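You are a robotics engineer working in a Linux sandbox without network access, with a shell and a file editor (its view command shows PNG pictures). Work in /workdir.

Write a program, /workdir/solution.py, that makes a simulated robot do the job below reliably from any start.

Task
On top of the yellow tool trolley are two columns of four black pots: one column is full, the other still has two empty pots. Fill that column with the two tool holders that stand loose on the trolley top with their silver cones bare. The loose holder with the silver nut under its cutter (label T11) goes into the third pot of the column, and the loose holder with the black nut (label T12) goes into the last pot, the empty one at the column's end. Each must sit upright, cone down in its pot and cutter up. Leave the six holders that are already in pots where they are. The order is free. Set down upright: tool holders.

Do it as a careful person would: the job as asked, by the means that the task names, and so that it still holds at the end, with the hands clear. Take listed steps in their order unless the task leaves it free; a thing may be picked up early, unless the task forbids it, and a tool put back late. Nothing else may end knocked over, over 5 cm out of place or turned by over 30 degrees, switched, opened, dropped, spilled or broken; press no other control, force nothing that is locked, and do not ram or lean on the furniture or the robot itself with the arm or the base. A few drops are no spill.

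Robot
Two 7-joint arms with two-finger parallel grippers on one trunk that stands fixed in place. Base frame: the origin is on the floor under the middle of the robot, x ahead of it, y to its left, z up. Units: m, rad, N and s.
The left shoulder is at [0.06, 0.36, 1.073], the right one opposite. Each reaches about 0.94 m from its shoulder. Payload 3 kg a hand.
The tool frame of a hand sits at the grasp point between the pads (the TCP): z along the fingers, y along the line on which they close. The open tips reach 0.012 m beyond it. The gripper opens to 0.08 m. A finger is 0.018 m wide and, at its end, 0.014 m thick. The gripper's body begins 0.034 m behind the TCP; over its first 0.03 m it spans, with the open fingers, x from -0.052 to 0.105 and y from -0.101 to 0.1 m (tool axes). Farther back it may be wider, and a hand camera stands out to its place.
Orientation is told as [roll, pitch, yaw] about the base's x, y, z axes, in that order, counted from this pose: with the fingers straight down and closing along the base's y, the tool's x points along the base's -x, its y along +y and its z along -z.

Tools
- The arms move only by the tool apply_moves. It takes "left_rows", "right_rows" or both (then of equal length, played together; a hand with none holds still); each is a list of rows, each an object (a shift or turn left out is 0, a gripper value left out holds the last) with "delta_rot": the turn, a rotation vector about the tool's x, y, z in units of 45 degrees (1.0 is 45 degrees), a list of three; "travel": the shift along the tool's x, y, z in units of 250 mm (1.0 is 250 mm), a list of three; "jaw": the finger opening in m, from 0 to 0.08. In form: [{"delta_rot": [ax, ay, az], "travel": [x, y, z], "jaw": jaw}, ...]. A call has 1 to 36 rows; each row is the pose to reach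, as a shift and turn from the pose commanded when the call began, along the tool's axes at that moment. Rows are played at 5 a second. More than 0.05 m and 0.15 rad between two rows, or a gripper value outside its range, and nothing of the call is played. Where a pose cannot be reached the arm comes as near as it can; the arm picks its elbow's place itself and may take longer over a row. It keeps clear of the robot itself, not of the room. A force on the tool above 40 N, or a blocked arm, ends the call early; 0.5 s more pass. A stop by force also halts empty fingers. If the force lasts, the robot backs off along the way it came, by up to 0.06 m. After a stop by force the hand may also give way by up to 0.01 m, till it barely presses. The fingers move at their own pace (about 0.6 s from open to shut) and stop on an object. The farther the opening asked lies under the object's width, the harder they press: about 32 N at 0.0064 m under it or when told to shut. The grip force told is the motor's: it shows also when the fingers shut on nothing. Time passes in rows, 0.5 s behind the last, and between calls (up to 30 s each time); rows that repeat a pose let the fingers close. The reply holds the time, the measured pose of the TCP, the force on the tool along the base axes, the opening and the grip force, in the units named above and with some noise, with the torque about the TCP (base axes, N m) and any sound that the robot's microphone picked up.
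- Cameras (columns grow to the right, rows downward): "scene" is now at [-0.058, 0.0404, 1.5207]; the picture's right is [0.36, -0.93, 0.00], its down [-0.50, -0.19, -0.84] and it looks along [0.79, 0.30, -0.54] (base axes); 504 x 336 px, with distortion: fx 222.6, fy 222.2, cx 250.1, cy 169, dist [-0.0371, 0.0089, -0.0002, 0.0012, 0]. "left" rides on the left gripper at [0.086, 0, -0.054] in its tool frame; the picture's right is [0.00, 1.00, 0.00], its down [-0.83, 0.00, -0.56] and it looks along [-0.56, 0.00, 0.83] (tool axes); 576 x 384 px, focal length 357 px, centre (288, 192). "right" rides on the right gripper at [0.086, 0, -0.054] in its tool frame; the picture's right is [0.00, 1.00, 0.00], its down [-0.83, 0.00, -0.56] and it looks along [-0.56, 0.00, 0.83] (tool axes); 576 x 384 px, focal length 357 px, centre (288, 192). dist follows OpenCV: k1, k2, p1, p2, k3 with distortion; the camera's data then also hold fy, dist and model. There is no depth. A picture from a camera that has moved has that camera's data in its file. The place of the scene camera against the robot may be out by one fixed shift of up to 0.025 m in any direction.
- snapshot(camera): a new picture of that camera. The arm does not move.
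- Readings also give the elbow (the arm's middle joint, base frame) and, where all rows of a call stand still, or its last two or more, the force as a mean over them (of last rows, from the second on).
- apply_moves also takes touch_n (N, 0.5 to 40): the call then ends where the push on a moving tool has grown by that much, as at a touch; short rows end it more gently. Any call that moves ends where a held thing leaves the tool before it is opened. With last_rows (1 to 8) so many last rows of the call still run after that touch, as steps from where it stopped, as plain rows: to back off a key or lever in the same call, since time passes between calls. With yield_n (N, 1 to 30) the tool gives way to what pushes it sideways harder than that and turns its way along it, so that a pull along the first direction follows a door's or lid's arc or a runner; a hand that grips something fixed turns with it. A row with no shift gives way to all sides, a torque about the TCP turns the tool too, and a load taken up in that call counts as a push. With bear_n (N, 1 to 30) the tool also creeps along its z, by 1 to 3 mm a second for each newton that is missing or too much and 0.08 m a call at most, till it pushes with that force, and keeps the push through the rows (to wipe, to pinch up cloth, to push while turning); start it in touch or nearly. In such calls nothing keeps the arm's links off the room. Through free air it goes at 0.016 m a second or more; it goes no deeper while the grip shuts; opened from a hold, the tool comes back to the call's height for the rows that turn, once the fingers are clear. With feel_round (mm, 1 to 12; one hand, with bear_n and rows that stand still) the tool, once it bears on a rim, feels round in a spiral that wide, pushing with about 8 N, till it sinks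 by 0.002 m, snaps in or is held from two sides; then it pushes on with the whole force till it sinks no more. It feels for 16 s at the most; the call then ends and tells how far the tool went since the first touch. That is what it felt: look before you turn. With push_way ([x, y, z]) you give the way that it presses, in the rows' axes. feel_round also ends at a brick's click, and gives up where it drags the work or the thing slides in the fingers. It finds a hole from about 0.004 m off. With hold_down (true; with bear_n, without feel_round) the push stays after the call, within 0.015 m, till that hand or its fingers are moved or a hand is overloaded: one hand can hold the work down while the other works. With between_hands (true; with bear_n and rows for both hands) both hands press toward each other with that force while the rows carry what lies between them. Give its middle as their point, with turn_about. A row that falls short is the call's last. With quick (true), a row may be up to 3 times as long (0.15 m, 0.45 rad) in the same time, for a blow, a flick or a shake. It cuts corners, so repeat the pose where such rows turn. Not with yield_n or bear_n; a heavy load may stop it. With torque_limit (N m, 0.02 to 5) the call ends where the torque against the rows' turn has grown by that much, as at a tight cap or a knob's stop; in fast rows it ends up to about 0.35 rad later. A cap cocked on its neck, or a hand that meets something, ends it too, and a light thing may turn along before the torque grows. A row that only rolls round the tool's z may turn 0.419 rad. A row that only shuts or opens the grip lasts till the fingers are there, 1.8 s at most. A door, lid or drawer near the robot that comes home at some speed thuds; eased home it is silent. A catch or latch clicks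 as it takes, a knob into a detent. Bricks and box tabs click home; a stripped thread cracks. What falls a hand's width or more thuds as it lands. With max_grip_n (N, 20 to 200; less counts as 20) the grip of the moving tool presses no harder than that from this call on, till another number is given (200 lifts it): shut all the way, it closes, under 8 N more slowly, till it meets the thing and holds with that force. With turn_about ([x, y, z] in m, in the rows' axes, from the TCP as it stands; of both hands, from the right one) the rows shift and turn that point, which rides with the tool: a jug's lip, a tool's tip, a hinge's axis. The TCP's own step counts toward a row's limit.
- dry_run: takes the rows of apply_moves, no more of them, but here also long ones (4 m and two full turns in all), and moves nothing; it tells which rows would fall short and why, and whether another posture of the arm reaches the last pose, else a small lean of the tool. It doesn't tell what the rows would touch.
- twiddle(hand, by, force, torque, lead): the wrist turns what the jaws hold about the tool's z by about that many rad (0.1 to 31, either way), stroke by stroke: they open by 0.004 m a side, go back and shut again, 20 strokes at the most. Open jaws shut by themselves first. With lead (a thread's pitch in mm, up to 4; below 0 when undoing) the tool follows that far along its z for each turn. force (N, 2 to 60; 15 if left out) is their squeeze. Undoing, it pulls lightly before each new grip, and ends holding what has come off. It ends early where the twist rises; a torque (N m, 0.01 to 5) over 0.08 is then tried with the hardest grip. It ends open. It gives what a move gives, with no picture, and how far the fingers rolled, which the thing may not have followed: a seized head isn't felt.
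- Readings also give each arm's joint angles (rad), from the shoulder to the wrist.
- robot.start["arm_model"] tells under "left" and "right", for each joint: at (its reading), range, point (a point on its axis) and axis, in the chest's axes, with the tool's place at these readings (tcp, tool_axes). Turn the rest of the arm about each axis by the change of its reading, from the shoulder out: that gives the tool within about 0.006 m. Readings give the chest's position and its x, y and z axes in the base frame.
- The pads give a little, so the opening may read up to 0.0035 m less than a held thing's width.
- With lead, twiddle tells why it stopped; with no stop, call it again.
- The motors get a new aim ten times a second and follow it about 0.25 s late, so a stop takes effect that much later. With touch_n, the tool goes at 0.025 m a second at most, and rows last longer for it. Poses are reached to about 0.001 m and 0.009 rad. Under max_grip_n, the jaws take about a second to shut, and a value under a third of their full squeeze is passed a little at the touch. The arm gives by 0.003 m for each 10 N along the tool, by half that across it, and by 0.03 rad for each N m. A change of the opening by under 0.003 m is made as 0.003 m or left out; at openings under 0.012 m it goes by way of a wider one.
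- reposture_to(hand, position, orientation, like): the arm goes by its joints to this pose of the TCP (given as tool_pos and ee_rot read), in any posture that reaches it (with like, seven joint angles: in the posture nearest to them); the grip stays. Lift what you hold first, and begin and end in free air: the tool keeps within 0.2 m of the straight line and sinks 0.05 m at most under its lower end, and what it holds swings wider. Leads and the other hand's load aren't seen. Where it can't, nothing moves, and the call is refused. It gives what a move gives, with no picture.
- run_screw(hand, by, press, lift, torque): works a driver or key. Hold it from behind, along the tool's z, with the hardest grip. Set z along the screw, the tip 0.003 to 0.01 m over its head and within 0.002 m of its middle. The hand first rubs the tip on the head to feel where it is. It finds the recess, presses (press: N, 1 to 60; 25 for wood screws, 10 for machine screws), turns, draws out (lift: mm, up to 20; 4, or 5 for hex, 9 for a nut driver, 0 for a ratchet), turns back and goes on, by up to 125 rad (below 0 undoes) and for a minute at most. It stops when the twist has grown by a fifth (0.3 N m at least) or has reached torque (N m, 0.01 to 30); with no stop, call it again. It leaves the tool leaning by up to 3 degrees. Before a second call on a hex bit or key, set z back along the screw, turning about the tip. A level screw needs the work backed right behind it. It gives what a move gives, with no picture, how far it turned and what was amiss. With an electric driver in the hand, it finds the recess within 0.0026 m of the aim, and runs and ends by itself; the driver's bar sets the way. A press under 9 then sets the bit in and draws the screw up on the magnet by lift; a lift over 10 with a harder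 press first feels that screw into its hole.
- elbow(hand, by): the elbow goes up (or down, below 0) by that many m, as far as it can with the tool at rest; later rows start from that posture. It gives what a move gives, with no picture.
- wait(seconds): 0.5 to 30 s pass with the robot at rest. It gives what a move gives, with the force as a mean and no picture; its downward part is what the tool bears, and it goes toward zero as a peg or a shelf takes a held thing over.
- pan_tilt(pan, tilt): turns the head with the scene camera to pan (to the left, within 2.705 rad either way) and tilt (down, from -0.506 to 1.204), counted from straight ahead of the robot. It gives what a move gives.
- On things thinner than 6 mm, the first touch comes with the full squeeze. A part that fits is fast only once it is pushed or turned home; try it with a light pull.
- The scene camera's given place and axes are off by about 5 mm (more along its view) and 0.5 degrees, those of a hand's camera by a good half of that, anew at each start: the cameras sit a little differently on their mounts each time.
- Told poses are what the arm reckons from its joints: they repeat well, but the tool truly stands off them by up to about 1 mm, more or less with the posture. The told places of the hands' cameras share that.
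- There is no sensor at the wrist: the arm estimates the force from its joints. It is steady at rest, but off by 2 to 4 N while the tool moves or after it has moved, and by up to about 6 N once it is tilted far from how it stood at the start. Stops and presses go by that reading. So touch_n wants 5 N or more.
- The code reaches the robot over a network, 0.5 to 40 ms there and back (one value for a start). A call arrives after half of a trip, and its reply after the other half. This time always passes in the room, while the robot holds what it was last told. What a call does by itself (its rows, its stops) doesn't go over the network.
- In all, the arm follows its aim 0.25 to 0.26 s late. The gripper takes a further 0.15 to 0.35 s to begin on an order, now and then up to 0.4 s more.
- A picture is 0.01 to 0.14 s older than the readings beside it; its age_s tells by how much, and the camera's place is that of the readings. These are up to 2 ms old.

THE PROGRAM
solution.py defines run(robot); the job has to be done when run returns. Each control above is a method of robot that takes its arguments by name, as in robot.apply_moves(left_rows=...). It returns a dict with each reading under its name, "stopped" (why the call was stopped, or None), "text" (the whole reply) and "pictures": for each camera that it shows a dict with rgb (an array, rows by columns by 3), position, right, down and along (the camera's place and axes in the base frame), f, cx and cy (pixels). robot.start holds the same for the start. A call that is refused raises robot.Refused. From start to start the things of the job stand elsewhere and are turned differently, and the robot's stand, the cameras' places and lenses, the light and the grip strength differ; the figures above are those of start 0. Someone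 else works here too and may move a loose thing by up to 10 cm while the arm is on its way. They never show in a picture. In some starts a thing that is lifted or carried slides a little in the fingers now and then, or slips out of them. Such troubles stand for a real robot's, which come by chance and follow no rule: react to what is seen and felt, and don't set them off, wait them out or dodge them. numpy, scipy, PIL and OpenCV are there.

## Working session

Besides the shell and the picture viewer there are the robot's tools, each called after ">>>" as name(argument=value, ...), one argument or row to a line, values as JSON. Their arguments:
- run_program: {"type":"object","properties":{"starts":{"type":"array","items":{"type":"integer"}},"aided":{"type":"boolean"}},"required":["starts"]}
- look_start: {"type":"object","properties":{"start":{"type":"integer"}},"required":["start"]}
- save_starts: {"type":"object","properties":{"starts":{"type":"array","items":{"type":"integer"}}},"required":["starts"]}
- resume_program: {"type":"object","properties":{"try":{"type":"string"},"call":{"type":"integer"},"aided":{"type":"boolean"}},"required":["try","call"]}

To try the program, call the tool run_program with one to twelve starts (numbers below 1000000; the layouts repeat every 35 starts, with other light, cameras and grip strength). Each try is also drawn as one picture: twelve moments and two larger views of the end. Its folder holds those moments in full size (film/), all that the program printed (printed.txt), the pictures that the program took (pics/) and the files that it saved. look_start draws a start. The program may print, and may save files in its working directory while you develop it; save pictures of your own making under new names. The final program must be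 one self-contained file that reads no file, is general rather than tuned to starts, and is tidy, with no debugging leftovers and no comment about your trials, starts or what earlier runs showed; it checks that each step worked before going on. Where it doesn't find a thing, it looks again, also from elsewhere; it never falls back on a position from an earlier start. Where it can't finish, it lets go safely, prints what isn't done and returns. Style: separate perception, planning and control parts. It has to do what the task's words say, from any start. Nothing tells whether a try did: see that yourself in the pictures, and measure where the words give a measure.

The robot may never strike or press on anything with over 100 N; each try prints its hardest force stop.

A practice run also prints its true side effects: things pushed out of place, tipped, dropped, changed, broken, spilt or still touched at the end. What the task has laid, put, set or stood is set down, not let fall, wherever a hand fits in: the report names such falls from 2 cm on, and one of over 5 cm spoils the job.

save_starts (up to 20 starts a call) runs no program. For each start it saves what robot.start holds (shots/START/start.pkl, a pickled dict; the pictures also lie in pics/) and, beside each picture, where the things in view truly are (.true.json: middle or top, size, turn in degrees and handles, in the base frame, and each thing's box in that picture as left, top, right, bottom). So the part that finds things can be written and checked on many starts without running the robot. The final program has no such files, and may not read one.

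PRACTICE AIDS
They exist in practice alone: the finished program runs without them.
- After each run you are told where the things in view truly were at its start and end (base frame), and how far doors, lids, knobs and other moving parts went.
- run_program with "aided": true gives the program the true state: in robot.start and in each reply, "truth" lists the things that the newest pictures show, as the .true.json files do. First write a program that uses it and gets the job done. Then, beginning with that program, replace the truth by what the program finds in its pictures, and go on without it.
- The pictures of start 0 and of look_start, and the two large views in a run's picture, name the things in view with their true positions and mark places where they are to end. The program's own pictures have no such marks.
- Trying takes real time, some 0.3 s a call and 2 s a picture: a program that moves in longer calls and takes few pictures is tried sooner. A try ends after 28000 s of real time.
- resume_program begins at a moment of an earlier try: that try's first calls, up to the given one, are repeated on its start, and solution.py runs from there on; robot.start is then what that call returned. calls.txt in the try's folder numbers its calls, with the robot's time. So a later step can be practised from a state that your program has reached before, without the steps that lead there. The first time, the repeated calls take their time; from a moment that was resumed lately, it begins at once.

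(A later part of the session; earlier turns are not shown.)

```bash
cd /workdir && cp /tmp/solution_final_b.py solution.py && md5sum solution.py
```

```text
77219bbe8647d87e6b864cb220c274e6  solution.py
```

```bash
cd /workdir && cat > dev/ends.py <<'EOF'
import sys,glob
from PIL import Image, ImageDraw
runs=sorted(glob.glob(f'runs/{sys.argv[1]}_start*'))
W=Image.new('RGB',(1600,267*((len(runs)+3)//4)))
for k,r in enumerate(runs):
    im=Image.open(sorted(glob.glob(r+'/pics/*_right.png'))[-1]).convert('RGB').rotate(180).resize((400,267))
    ImageDraw.Draw(im).text((5,5),r,fill=(255,0,0)); W.paste(im,(400*(k%4),267*(k//4)))
W.save(f'pics/ends_{sys.argv[1]}.png')
EOF
python3 dev/ends.py 018; md5sum solution.py
```

```text
77219bbe8647d87e6b864cb220c274e6  solution.py
```

View /workdir/pics/ends_018.png

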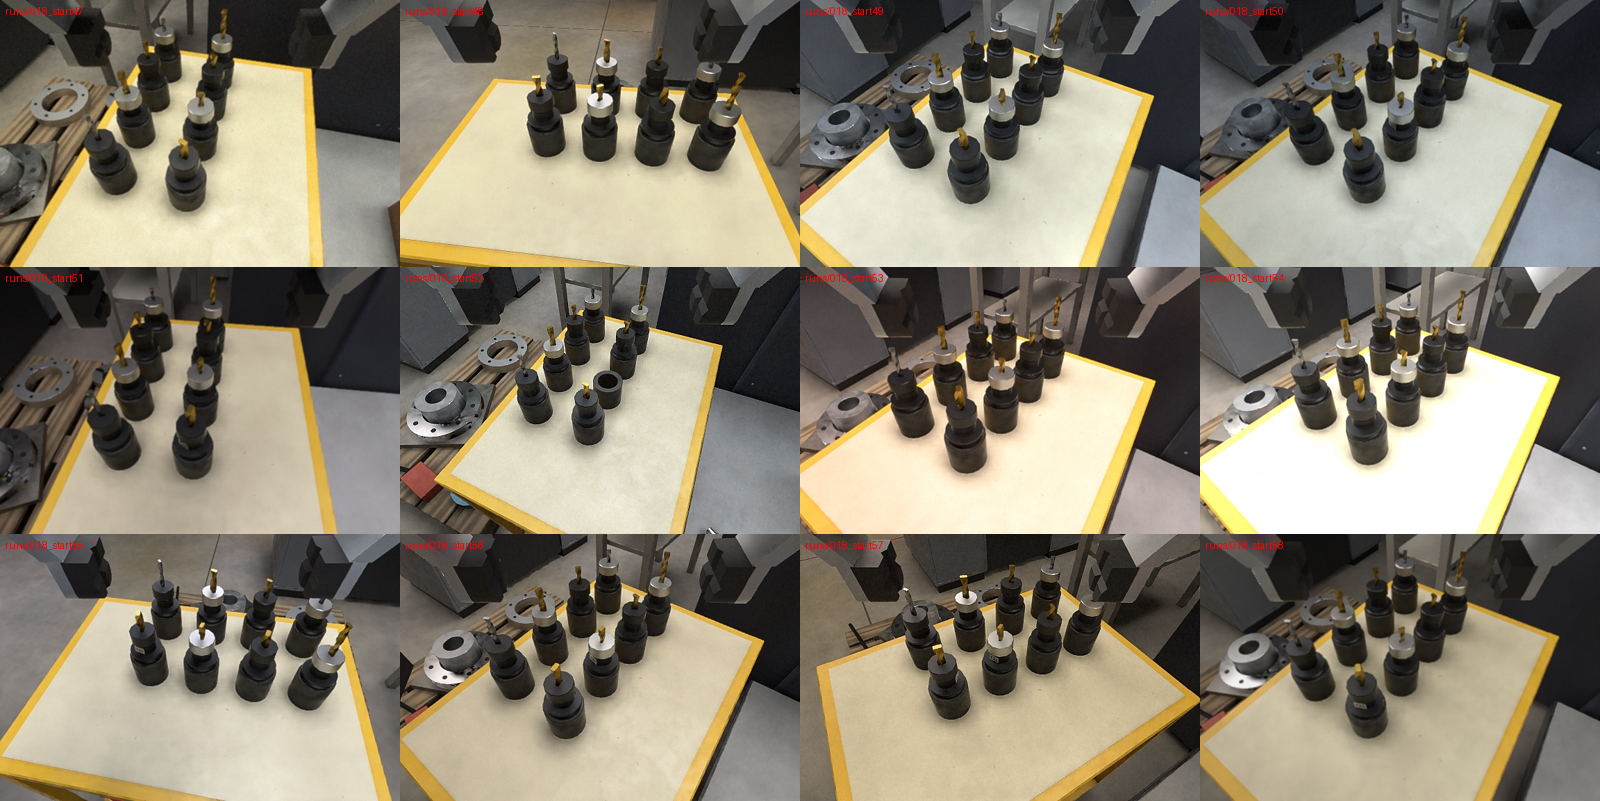

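>>> run_program(
  starts=[59,60,61,62,63,64,65,66,67,68,69,70],
)

```text
start 59: the program ran to its end; ended at 228 s after 117 calls; force stops 0; side effects: none; picture: runs/020_start59/film.png
truly, at the start (base frame, m): tool holder middle [0.826, 0.277, 0.858], turned 41.0 degrees; tool trolley pot top [0.678, 0.312, 0.784], turned -135.0 degrees; tool holder middle [0.575, 0.161, 0.863], turned 138.0 degrees; tool trolley pot top [0.6, 0.234, 0.784], turned -135.0 degrees; tool holder middle [0.501, 0.333, 0.877], turned -135.0 degrees; tool holder middle [0.579, 0.411, 0.872], turned -135.0 degrees; tool holder middle [0.657, 0.489, 0.868], turned -135.0 degrees; tool holder middle [0.756, 0.39, 0.863], turned -135.0 degrees
truly, at the end (base frame, m): tool holder middle [0.679, 0.313, 0.863], turned 84.0 degrees; tool trolley pot top [0.678, 0.312, 0.784], turned -135.0 degrees; tool holder middle [0.6, 0.234, 0.868], turned 132.0 degrees; tool holder middle [0.501, 0.333, 0.877], turned -135.0 degrees; tool holder middle [0.579, 0.411, 0.872], turned -135.0 degrees
Looking again, since the holder slipped.
Looking again, since the holder slipped.
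Done: T11 and T12 sit in their pots.

start 60: the program ran to its end; ended at 350 s after 190 calls; force stops 0; side effects: none; picture: runs/020_start60/film.png
truly, at the start (base frame, m): tool holder middle [0.844, -0.255, 0.858], turned 10.0 degrees; tool trolley pot top [0.935, -0.126, 0.784], turned 135.0 degrees; tool holder middle [0.786, -0.097, 0.863], turned 71.0 degrees; tool trolley pot top [0.857, -0.048, 0.784], turned 135.0 degrees; tool holder middle [0.956, 0.051, 0.877], turned 135.0 degrees
truly, at the end (base frame, m): tool holder middle [0.935, -0.126, 0.863], turned 21.0 degrees; tool trolley pot top [0.935, -0.126, 0.784], turned 135.0 degrees; tool holder middle [0.857, -0.049, 0.868], turned 82.0 degrees; tool trolley pot top [0.857, -0.048, 0.784], turned 135.0 degrees
Looking again, since the holder slipped.
Looking again, since the holder slipped.
Looking again, since the holder slipped.
Looking again, since the holder slipped.
Looking again, since the holder slipped.
Done: T11 and T12 sit in their pots.

start 61: the program ran to its end; ended at 133 s after 69 calls; force stops 0; side effects: none; picture: runs/020_start61/film.png
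truly, at the start (base frame, m): tool holder middle [0.792, 0.252, 0.858], turned -84.0 degrees; tool trolley pot top [0.683, 0.307, 0.784], turned -135.0 degrees; tool holder middle [0.556, 0.108, 0.863], turned -1.0 degrees; tool trolley pot top [0.605, 0.229, 0.784], turned -135.0 degrees; tool holder middle [0.584, 0.406, 0.872], turned -135.0 degrees; tool holder middle [0.506, 0.328, 0.877], turned -135.0 degrees; tool holder middle [0.662, 0.484, 0.868], turned -135.0 degrees; tool holder middle [0.74, 0.561, 0.863], turned -135.0 degrees; tool holder middle [0.761, 0.385, 0.863], turned -135.0 degrees; tool holder middle [0.839, 0.462, 0.881], turned -135.0 degrees
truly, at the end (base frame, m): tool holder middle [0.683, 0.306, 0.863], turned -54.0 degrees; tool trolley pot top [0.683, 0.307, 0.784], turned -135.0 degrees; tool holder middle [0.606, 0.23, 0.868], turned -3.0 degrees; tool trolley pot top [0.605, 0.229, 0.784], turned -135.0 degrees; tool holder middle [0.506, 0.328, 0.877], turned -135.0 degrees; tool holder middle [0.584, 0.406, 0.872], turned -135.0 degrees
Done: T11 and T12 sit in their pots.

start 62: the program ran to its end; ended at 136 s after 68 calls; force stops 0; side effects: none; picture: runs/020_start62/film.png
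truly, at the start (base frame, m): tool holder middle [0.886, 0.236, 0.858], turned -175.0 degrees; tool trolley pot top [0.783, 0.26, 0.784], turned -135.0 degrees; tool holder middle [0.799, 0.031, 0.863], turned 4.0 degrees; tool trolley pot top [0.705, 0.182, 0.784], turned -135.0 degrees; tool holder middle [0.606, 0.281, 0.877], turned -135.0 degrees; tool holder middle [0.684, 0.359, 0.872], turned -135.0 degrees; tool holder middle [0.761, 0.436, 0.868], turned -135.0 degrees; tool holder middle [0.839, 0.514, 0.863], turned -135.0 degrees; tool holder middle [0.86, 0.337, 0.863], turned -135.0 degrees
truly, at the end (base frame, m): tool holder middle [0.783, 0.259, 0.863], turned -143.0 degrees; tool trolley pot top [0.783, 0.26, 0.784], turned -135.0 degrees; tool holder middle [0.706, 0.181, 0.868], turned 19.0 degrees; tool trolley pot top [0.705, 0.182, 0.784], turned -135.0 degrees
Done: T11 and T12 sit in their pots.

start 63: the program ran to its end; ended at 186 s after 94 calls; force stops 0; side effects: none; picture: runs/020_start63/film.png
truly, at the start (base frame, m): tool holder middle [0.832, 0.231, 0.858], turned -35.0 degrees; tool trolley pot top [0.71, 0.257, 0.784], turned -135.0 degrees; tool holder middle [0.624, 0.01, 0.863], turned 49.0 degrees; tool trolley pot top [0.632, 0.18, 0.784], turned -135.0 degrees; tool holder middle [0.611, 0.356, 0.872], turned -135.0 degrees; tool holder middle [0.533, 0.279, 0.877], turned -135.0 degrees; tool holder middle [0.689, 0.434, 0.868], turned -135.0 degrees; tool holder middle [0.788, 0.335, 0.863], turned -135.0 degrees; tool holder middle [0.767, 0.512, 0.863], turned -135.0 degrees; tool holder middle [0.865, 0.413, 0.881], turned -135.0 degrees
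truly, at the end (base frame, m): tool holder middle [0.709, 0.258, 0.863], turned -5.0 degrees; tool trolley pot top [0.71, 0.257, 0.784], turned -135.0 degrees; tool holder middle [0.633, 0.18, 0.868], turned 56.0 degrees; tool holder middle [0.533, 0.279, 0.877], turned -135.0 degrees
Looking again, since the holder slipped.
Done: T11 and T12 sit in their pots.

start 64: the program ran to its end; ended at 137 s after 69 calls; force stops 0; side effects: none; picture: runs/020_start64/film.png
truly, at the start (base frame, m): tool holder middle [0.802, 0.225, 0.858], turned 109.0 degrees; tool trolley pot top [0.723, 0.267, 0.784], turned -135.0 degrees; tool holder middle [0.59, 0.08, 0.863], turned -55.0 degrees; tool trolley pot top [0.646, 0.189, 0.784], turned -135.0 degrees; tool holder middle [0.547, 0.288, 0.877], turned -135.0 degrees; tool holder middle [0.624, 0.366, 0.872], turned -135.0 degrees; tool holder middle [0.702, 0.443, 0.868], turned -135.0 degrees; tool holder middle [0.801, 0.345, 0.863], turned -135.0 degrees; tool holder middle [0.78, 0.521, 0.863], turned -135.0 degrees
truly, at the end (base frame, m): tool holder middle [0.724, 0.268, 0.863], turned 128.0 degrees; tool trolley pot top [0.723, 0.267, 0.784], turned -135.0 degrees; tool holder middle [0.647, 0.189, 0.868], turned -57.0 degrees; tool holder middle [0.547, 0.288, 0.877], turned -135.0 degrees
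Done: T11 and T12 sit in their pots.

start 65: the program ran to its end; ended at 142 s after 70 calls; force stops 0; side effects: none; picture: runs/020_start65/film.png
truly, at the start (base frame, m): tool holder middle [0.881, -0.092, 0.858], turned 39.0 degrees; tool trolley pot top [0.863, 0.08, 0.784], turned 180.0 degrees; tool holder middle [0.718, -0.034, 0.863], turned 139.0 degrees; tool trolley pot top [0.753, 0.08, 0.784], turned 180.0 degrees; tool holder middle [0.753, 0.22, 0.877], turned 180.0 degrees; tool holder middle [0.863, 0.22, 0.872], turned 180.0 degrees
truly, at the end (base frame, m): tool holder middle [0.862, 0.08, 0.863], turned 34.0 degrees; tool trolley pot top [0.863, 0.08, 0.784], turned 180.0 degrees; tool holder middle [0.753, 0.081, 0.868], turned 140.0 degrees; tool trolley pot top [0.753, 0.08, 0.784], turned 180.0 degrees
Done: T11 and T12 sit in their pots.

start 66: the program ran to its end; ended at 135 s after 69 calls; force stops 0; side effects: none; picture: runs/020_start66/film.png
truly, at the start (base frame, m): tool holder middle [0.919, 0.18, 0.858], turned 70.0 degrees; tool trolley pot top [0.757, 0.233, 0.784], turned -135.0 degrees; tool holder middle [0.795, -0.033, 0.863], turned 49.0 degrees; tool trolley pot top [0.679, 0.156, 0.784], turned -135.0 degrees; tool holder middle [0.658, 0.332, 0.872], turned -135.0 degrees; tool holder middle [0.58, 0.255, 0.877], turned -135.0 degrees; tool holder middle [0.735, 0.41, 0.868], turned -135.0 degrees; tool holder middle [0.813, 0.488, 0.863], turned -135.0 degrees; tool holder middle [0.834, 0.311, 0.863], turned -135.0 degrees; tool holder middle [0.912, 0.389, 0.881], turned -135.0 degrees
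truly, at the end (base frame, m): tool holder middle [0.757, 0.233, 0.863], turned 122.0 degrees; tool trolley pot top [0.757, 0.233, 0.784], turned -135.0 degrees; tool holder middle [0.68, 0.156, 0.868], turned 62.0 degrees
Done: T11 and T12 sit in their pots.

start 67: the program ran to its end; ended at 139 s after 69 calls; force stops 0; side effects: none; picture: runs/020_start67/film.png
truly, at the start (base frame, m): tool holder middle [0.898, 0.167, 0.858], turned 74.0 degrees; tool trolley pot top [0.713, 0.277, 0.784], turned -135.0 degrees; tool holder middle [0.745, -0.004, 0.863], turned -142.0 degrees; tool trolley pot top [0.635, 0.199, 0.784], turned -135.0 degrees; tool holder middle [0.536, 0.298, 0.877], turned -135.0 degrees; tool holder middle [0.614, 0.376, 0.872], turned -135.0 degrees; tool holder middle [0.692, 0.454, 0.868], turned -135.0 degrees; tool holder middle [0.791, 0.355, 0.863], turned -135.0 degrees; tool holder middle [0.769, 0.532, 0.863], turned -135.0 degrees
truly, at the end (base frame, m): tool holder middle [0.713, 0.278, 0.863], turned 129.0 degrees; tool trolley pot top [0.713, 0.277, 0.784], turned -135.0 degrees; tool holder middle [0.636, 0.199, 0.868], turned -127.0 degrees; tool trolley pot top [0.635, 0.199, 0.784], turned -135.0 degrees; tool holder middle [0.536, 0.298, 0.877], turned -135.0 degrees; tool holder middle [0.614, 0.376, 0.872], turned -135.0 degrees
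Done: T11 and T12 sit in their pots.

start 68: the program ran to its end; ended at 137 s after 68 calls; force stops 0; side effects: none; picture: runs/020_start68/film.png
truly, at the start (base frame, m): tool holder middle [0.754, 0.231, 0.858], turned -8.0 degrees; tool trolley pot top [0.669, 0.287, 0.784], turned -135.0 degrees; tool holder middle [0.603, 0.056, 0.863], turned -97.0 degrees; tool trolley pot top [0.591, 0.209, 0.784], turned -135.0 degrees; tool holder middle [0.57, 0.386, 0.872], turned -135.0 degrees; tool holder middle [0.492, 0.308, 0.877], turned -135.0 degrees; tool holder middle [0.648, 0.464, 0.868], turned -135.0 degrees; tool holder middle [0.725, 0.542, 0.863], turned -135.0 degrees; tool holder middle [0.747, 0.365, 0.863], turned -135.0 degrees; tool holder middle [0.824, 0.443, 0.881], turned -135.0 degrees
truly, at the end (base frame, m): tool holder middle [0.668, 0.287, 0.863], turned 9.0 degrees; tool trolley pot top [0.669, 0.287, 0.784], turned -135.0 degrees; tool holder middle [0.591, 0.21, 0.868], turned -92.0 degrees; tool holder middle [0.57, 0.386, 0.872], turned -135.0 degrees; tool holder middle [0.492, 0.308, 0.877], turned -135.0 degrees
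Done: T11 and T12 sit in their pots.

start 69: the program ran to its end; ended at 137 s after 68 calls; force stops 0; side effects: none; picture: runs/020_start69/film.png
truly, at the start (base frame, m): tool holder middle [0.825, 0.25, 0.858], turned -5.0 degrees; tool trolley pot top [0.697, 0.293, 0.784], turned -135.0 degrees; tool holder middle [0.728, 0.052, 0.863], turned 66.0 degrees; tool trolley pot top [0.619, 0.215, 0.784], turned -135.0 degrees; tool holder middle [0.52, 0.314, 0.877], turned -135.0 degrees; tool holder middle [0.598, 0.392, 0.872], turned -135.0 degrees; tool holder middle [0.676, 0.47, 0.868], turned -135.0 degrees; tool holder middle [0.775, 0.371, 0.863], turned -135.0 degrees
truly, at the end (base frame, m): tool holder middle [0.699, 0.292, 0.863], turned 35.0 degrees; tool trolley pot top [0.697, 0.293, 0.784], turned -135.0 degrees; tool holder middle [0.62, 0.216, 0.868], turned 84.0 degrees; tool trolley pot top [0.619, 0.215, 0.784], turned -135.0 degrees; tool holder middle [0.52, 0.314, 0.877], turned -135.0 degrees; tool holder middle [0.598, 0.392, 0.872], turned -135.0 degrees
Done: T11 and T12 sit in their pots.

start 70: the program ran to its end; ended at 317 s after 168 calls; force stops 0; side effects: none; picture: runs/020_start70/film.png
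truly, at the start (base frame, m): tool holder middle [0.898, 0.235, 0.858], turned 70.0 degrees; tool trolley pot top [0.774, 0.251, 0.784], turned -135.0 degrees; tool holder middle [0.742, 0.011, 0.863], turned 80.0 degrees; tool trolley pot top [0.696, 0.173, 0.784], turned -135.0 degrees; tool holder middle [0.597, 0.272, 0.877], turned -135.0 degrees; tool holder middle [0.675, 0.35, 0.872], turned -135.0 degrees; tool holder middle [0.753, 0.428, 0.868], turned -135.0 degrees; tool holder middle [0.852, 0.329, 0.863], turned -135.0 degrees; tool holder middle [0.831, 0.506, 0.863], turned -135.0 degrees; tool holder middle [0.93, 0.407, 0.881], turned -135.0 degrees
truly, at the end (base frame, m): tool holder middle [0.775, 0.25, 0.863], turned 101.0 degrees; tool trolley pot top [0.774, 0.251, 0.784], turned -135.0 degrees; tool holder middle [0.699, 0.174, 0.868], turned 88.0 degrees; tool trolley pot top [0.696, 0.173, 0.784], turned -135.0 degrees
Looking again, since the holder slipped.
Looking again, since the holder slipped.
Looking again, since the holder slipped.
Looking again, since the holder slipped.
Done: T11 and T12 sit in their pots.
```

```bash
cd /workdir && md5sum solution.py && wc -l solution.py && python3 dev/ends.py 020; ls pics | tail -20; ls
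```

```text
77219bbe8647d87e6b864cb220c274e6  solution.py
1559 solution.py
ends_014.png
ends_018.png
ends_020.png
dev
pics
runs
shots
solution.py
src
start0
```

View /workdir/pics/ends_020.png

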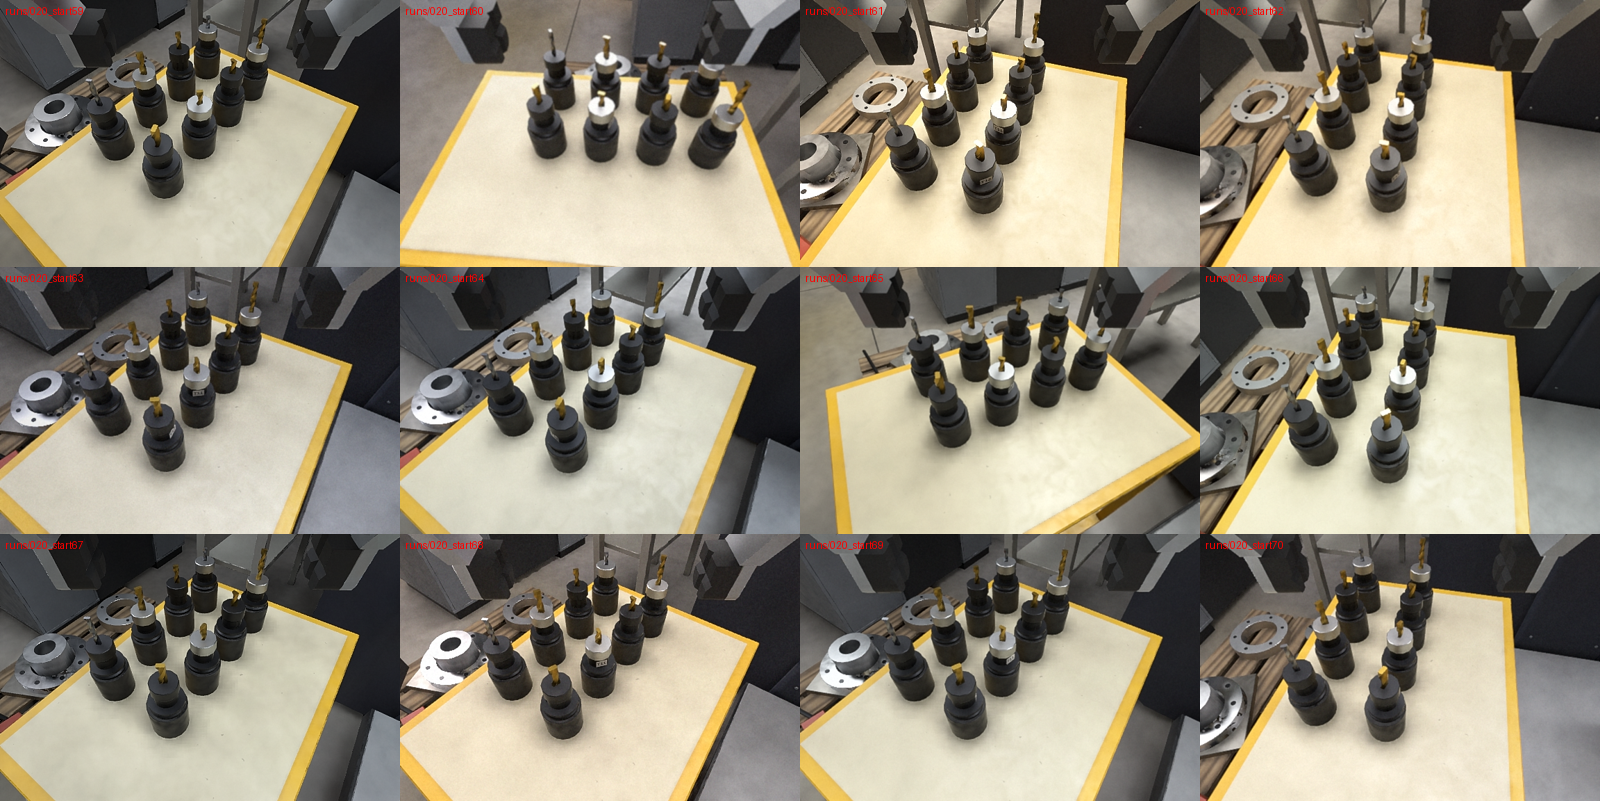

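```bash
cd /workdir && ls runs | tail -40
```

```text
013_start44
013_start45
013_start46
014_start25
014_start26
014_start27
014_start28
014_start29
014_start30
014_start31
014_start32
014_start33
014_start34
016_start30
017_start30
018_start47
018_start48
018_start49
018_start50
018_start51
018_start52
018_start53
018_start54
018_start55
018_start56
018_start57
018_start58
019_start52
020_start59
020_start60
020_start61
020_start62
020_start63
020_start64
020_start65
020_start66
020_start67
020_start68
020_start69
020_start70
```

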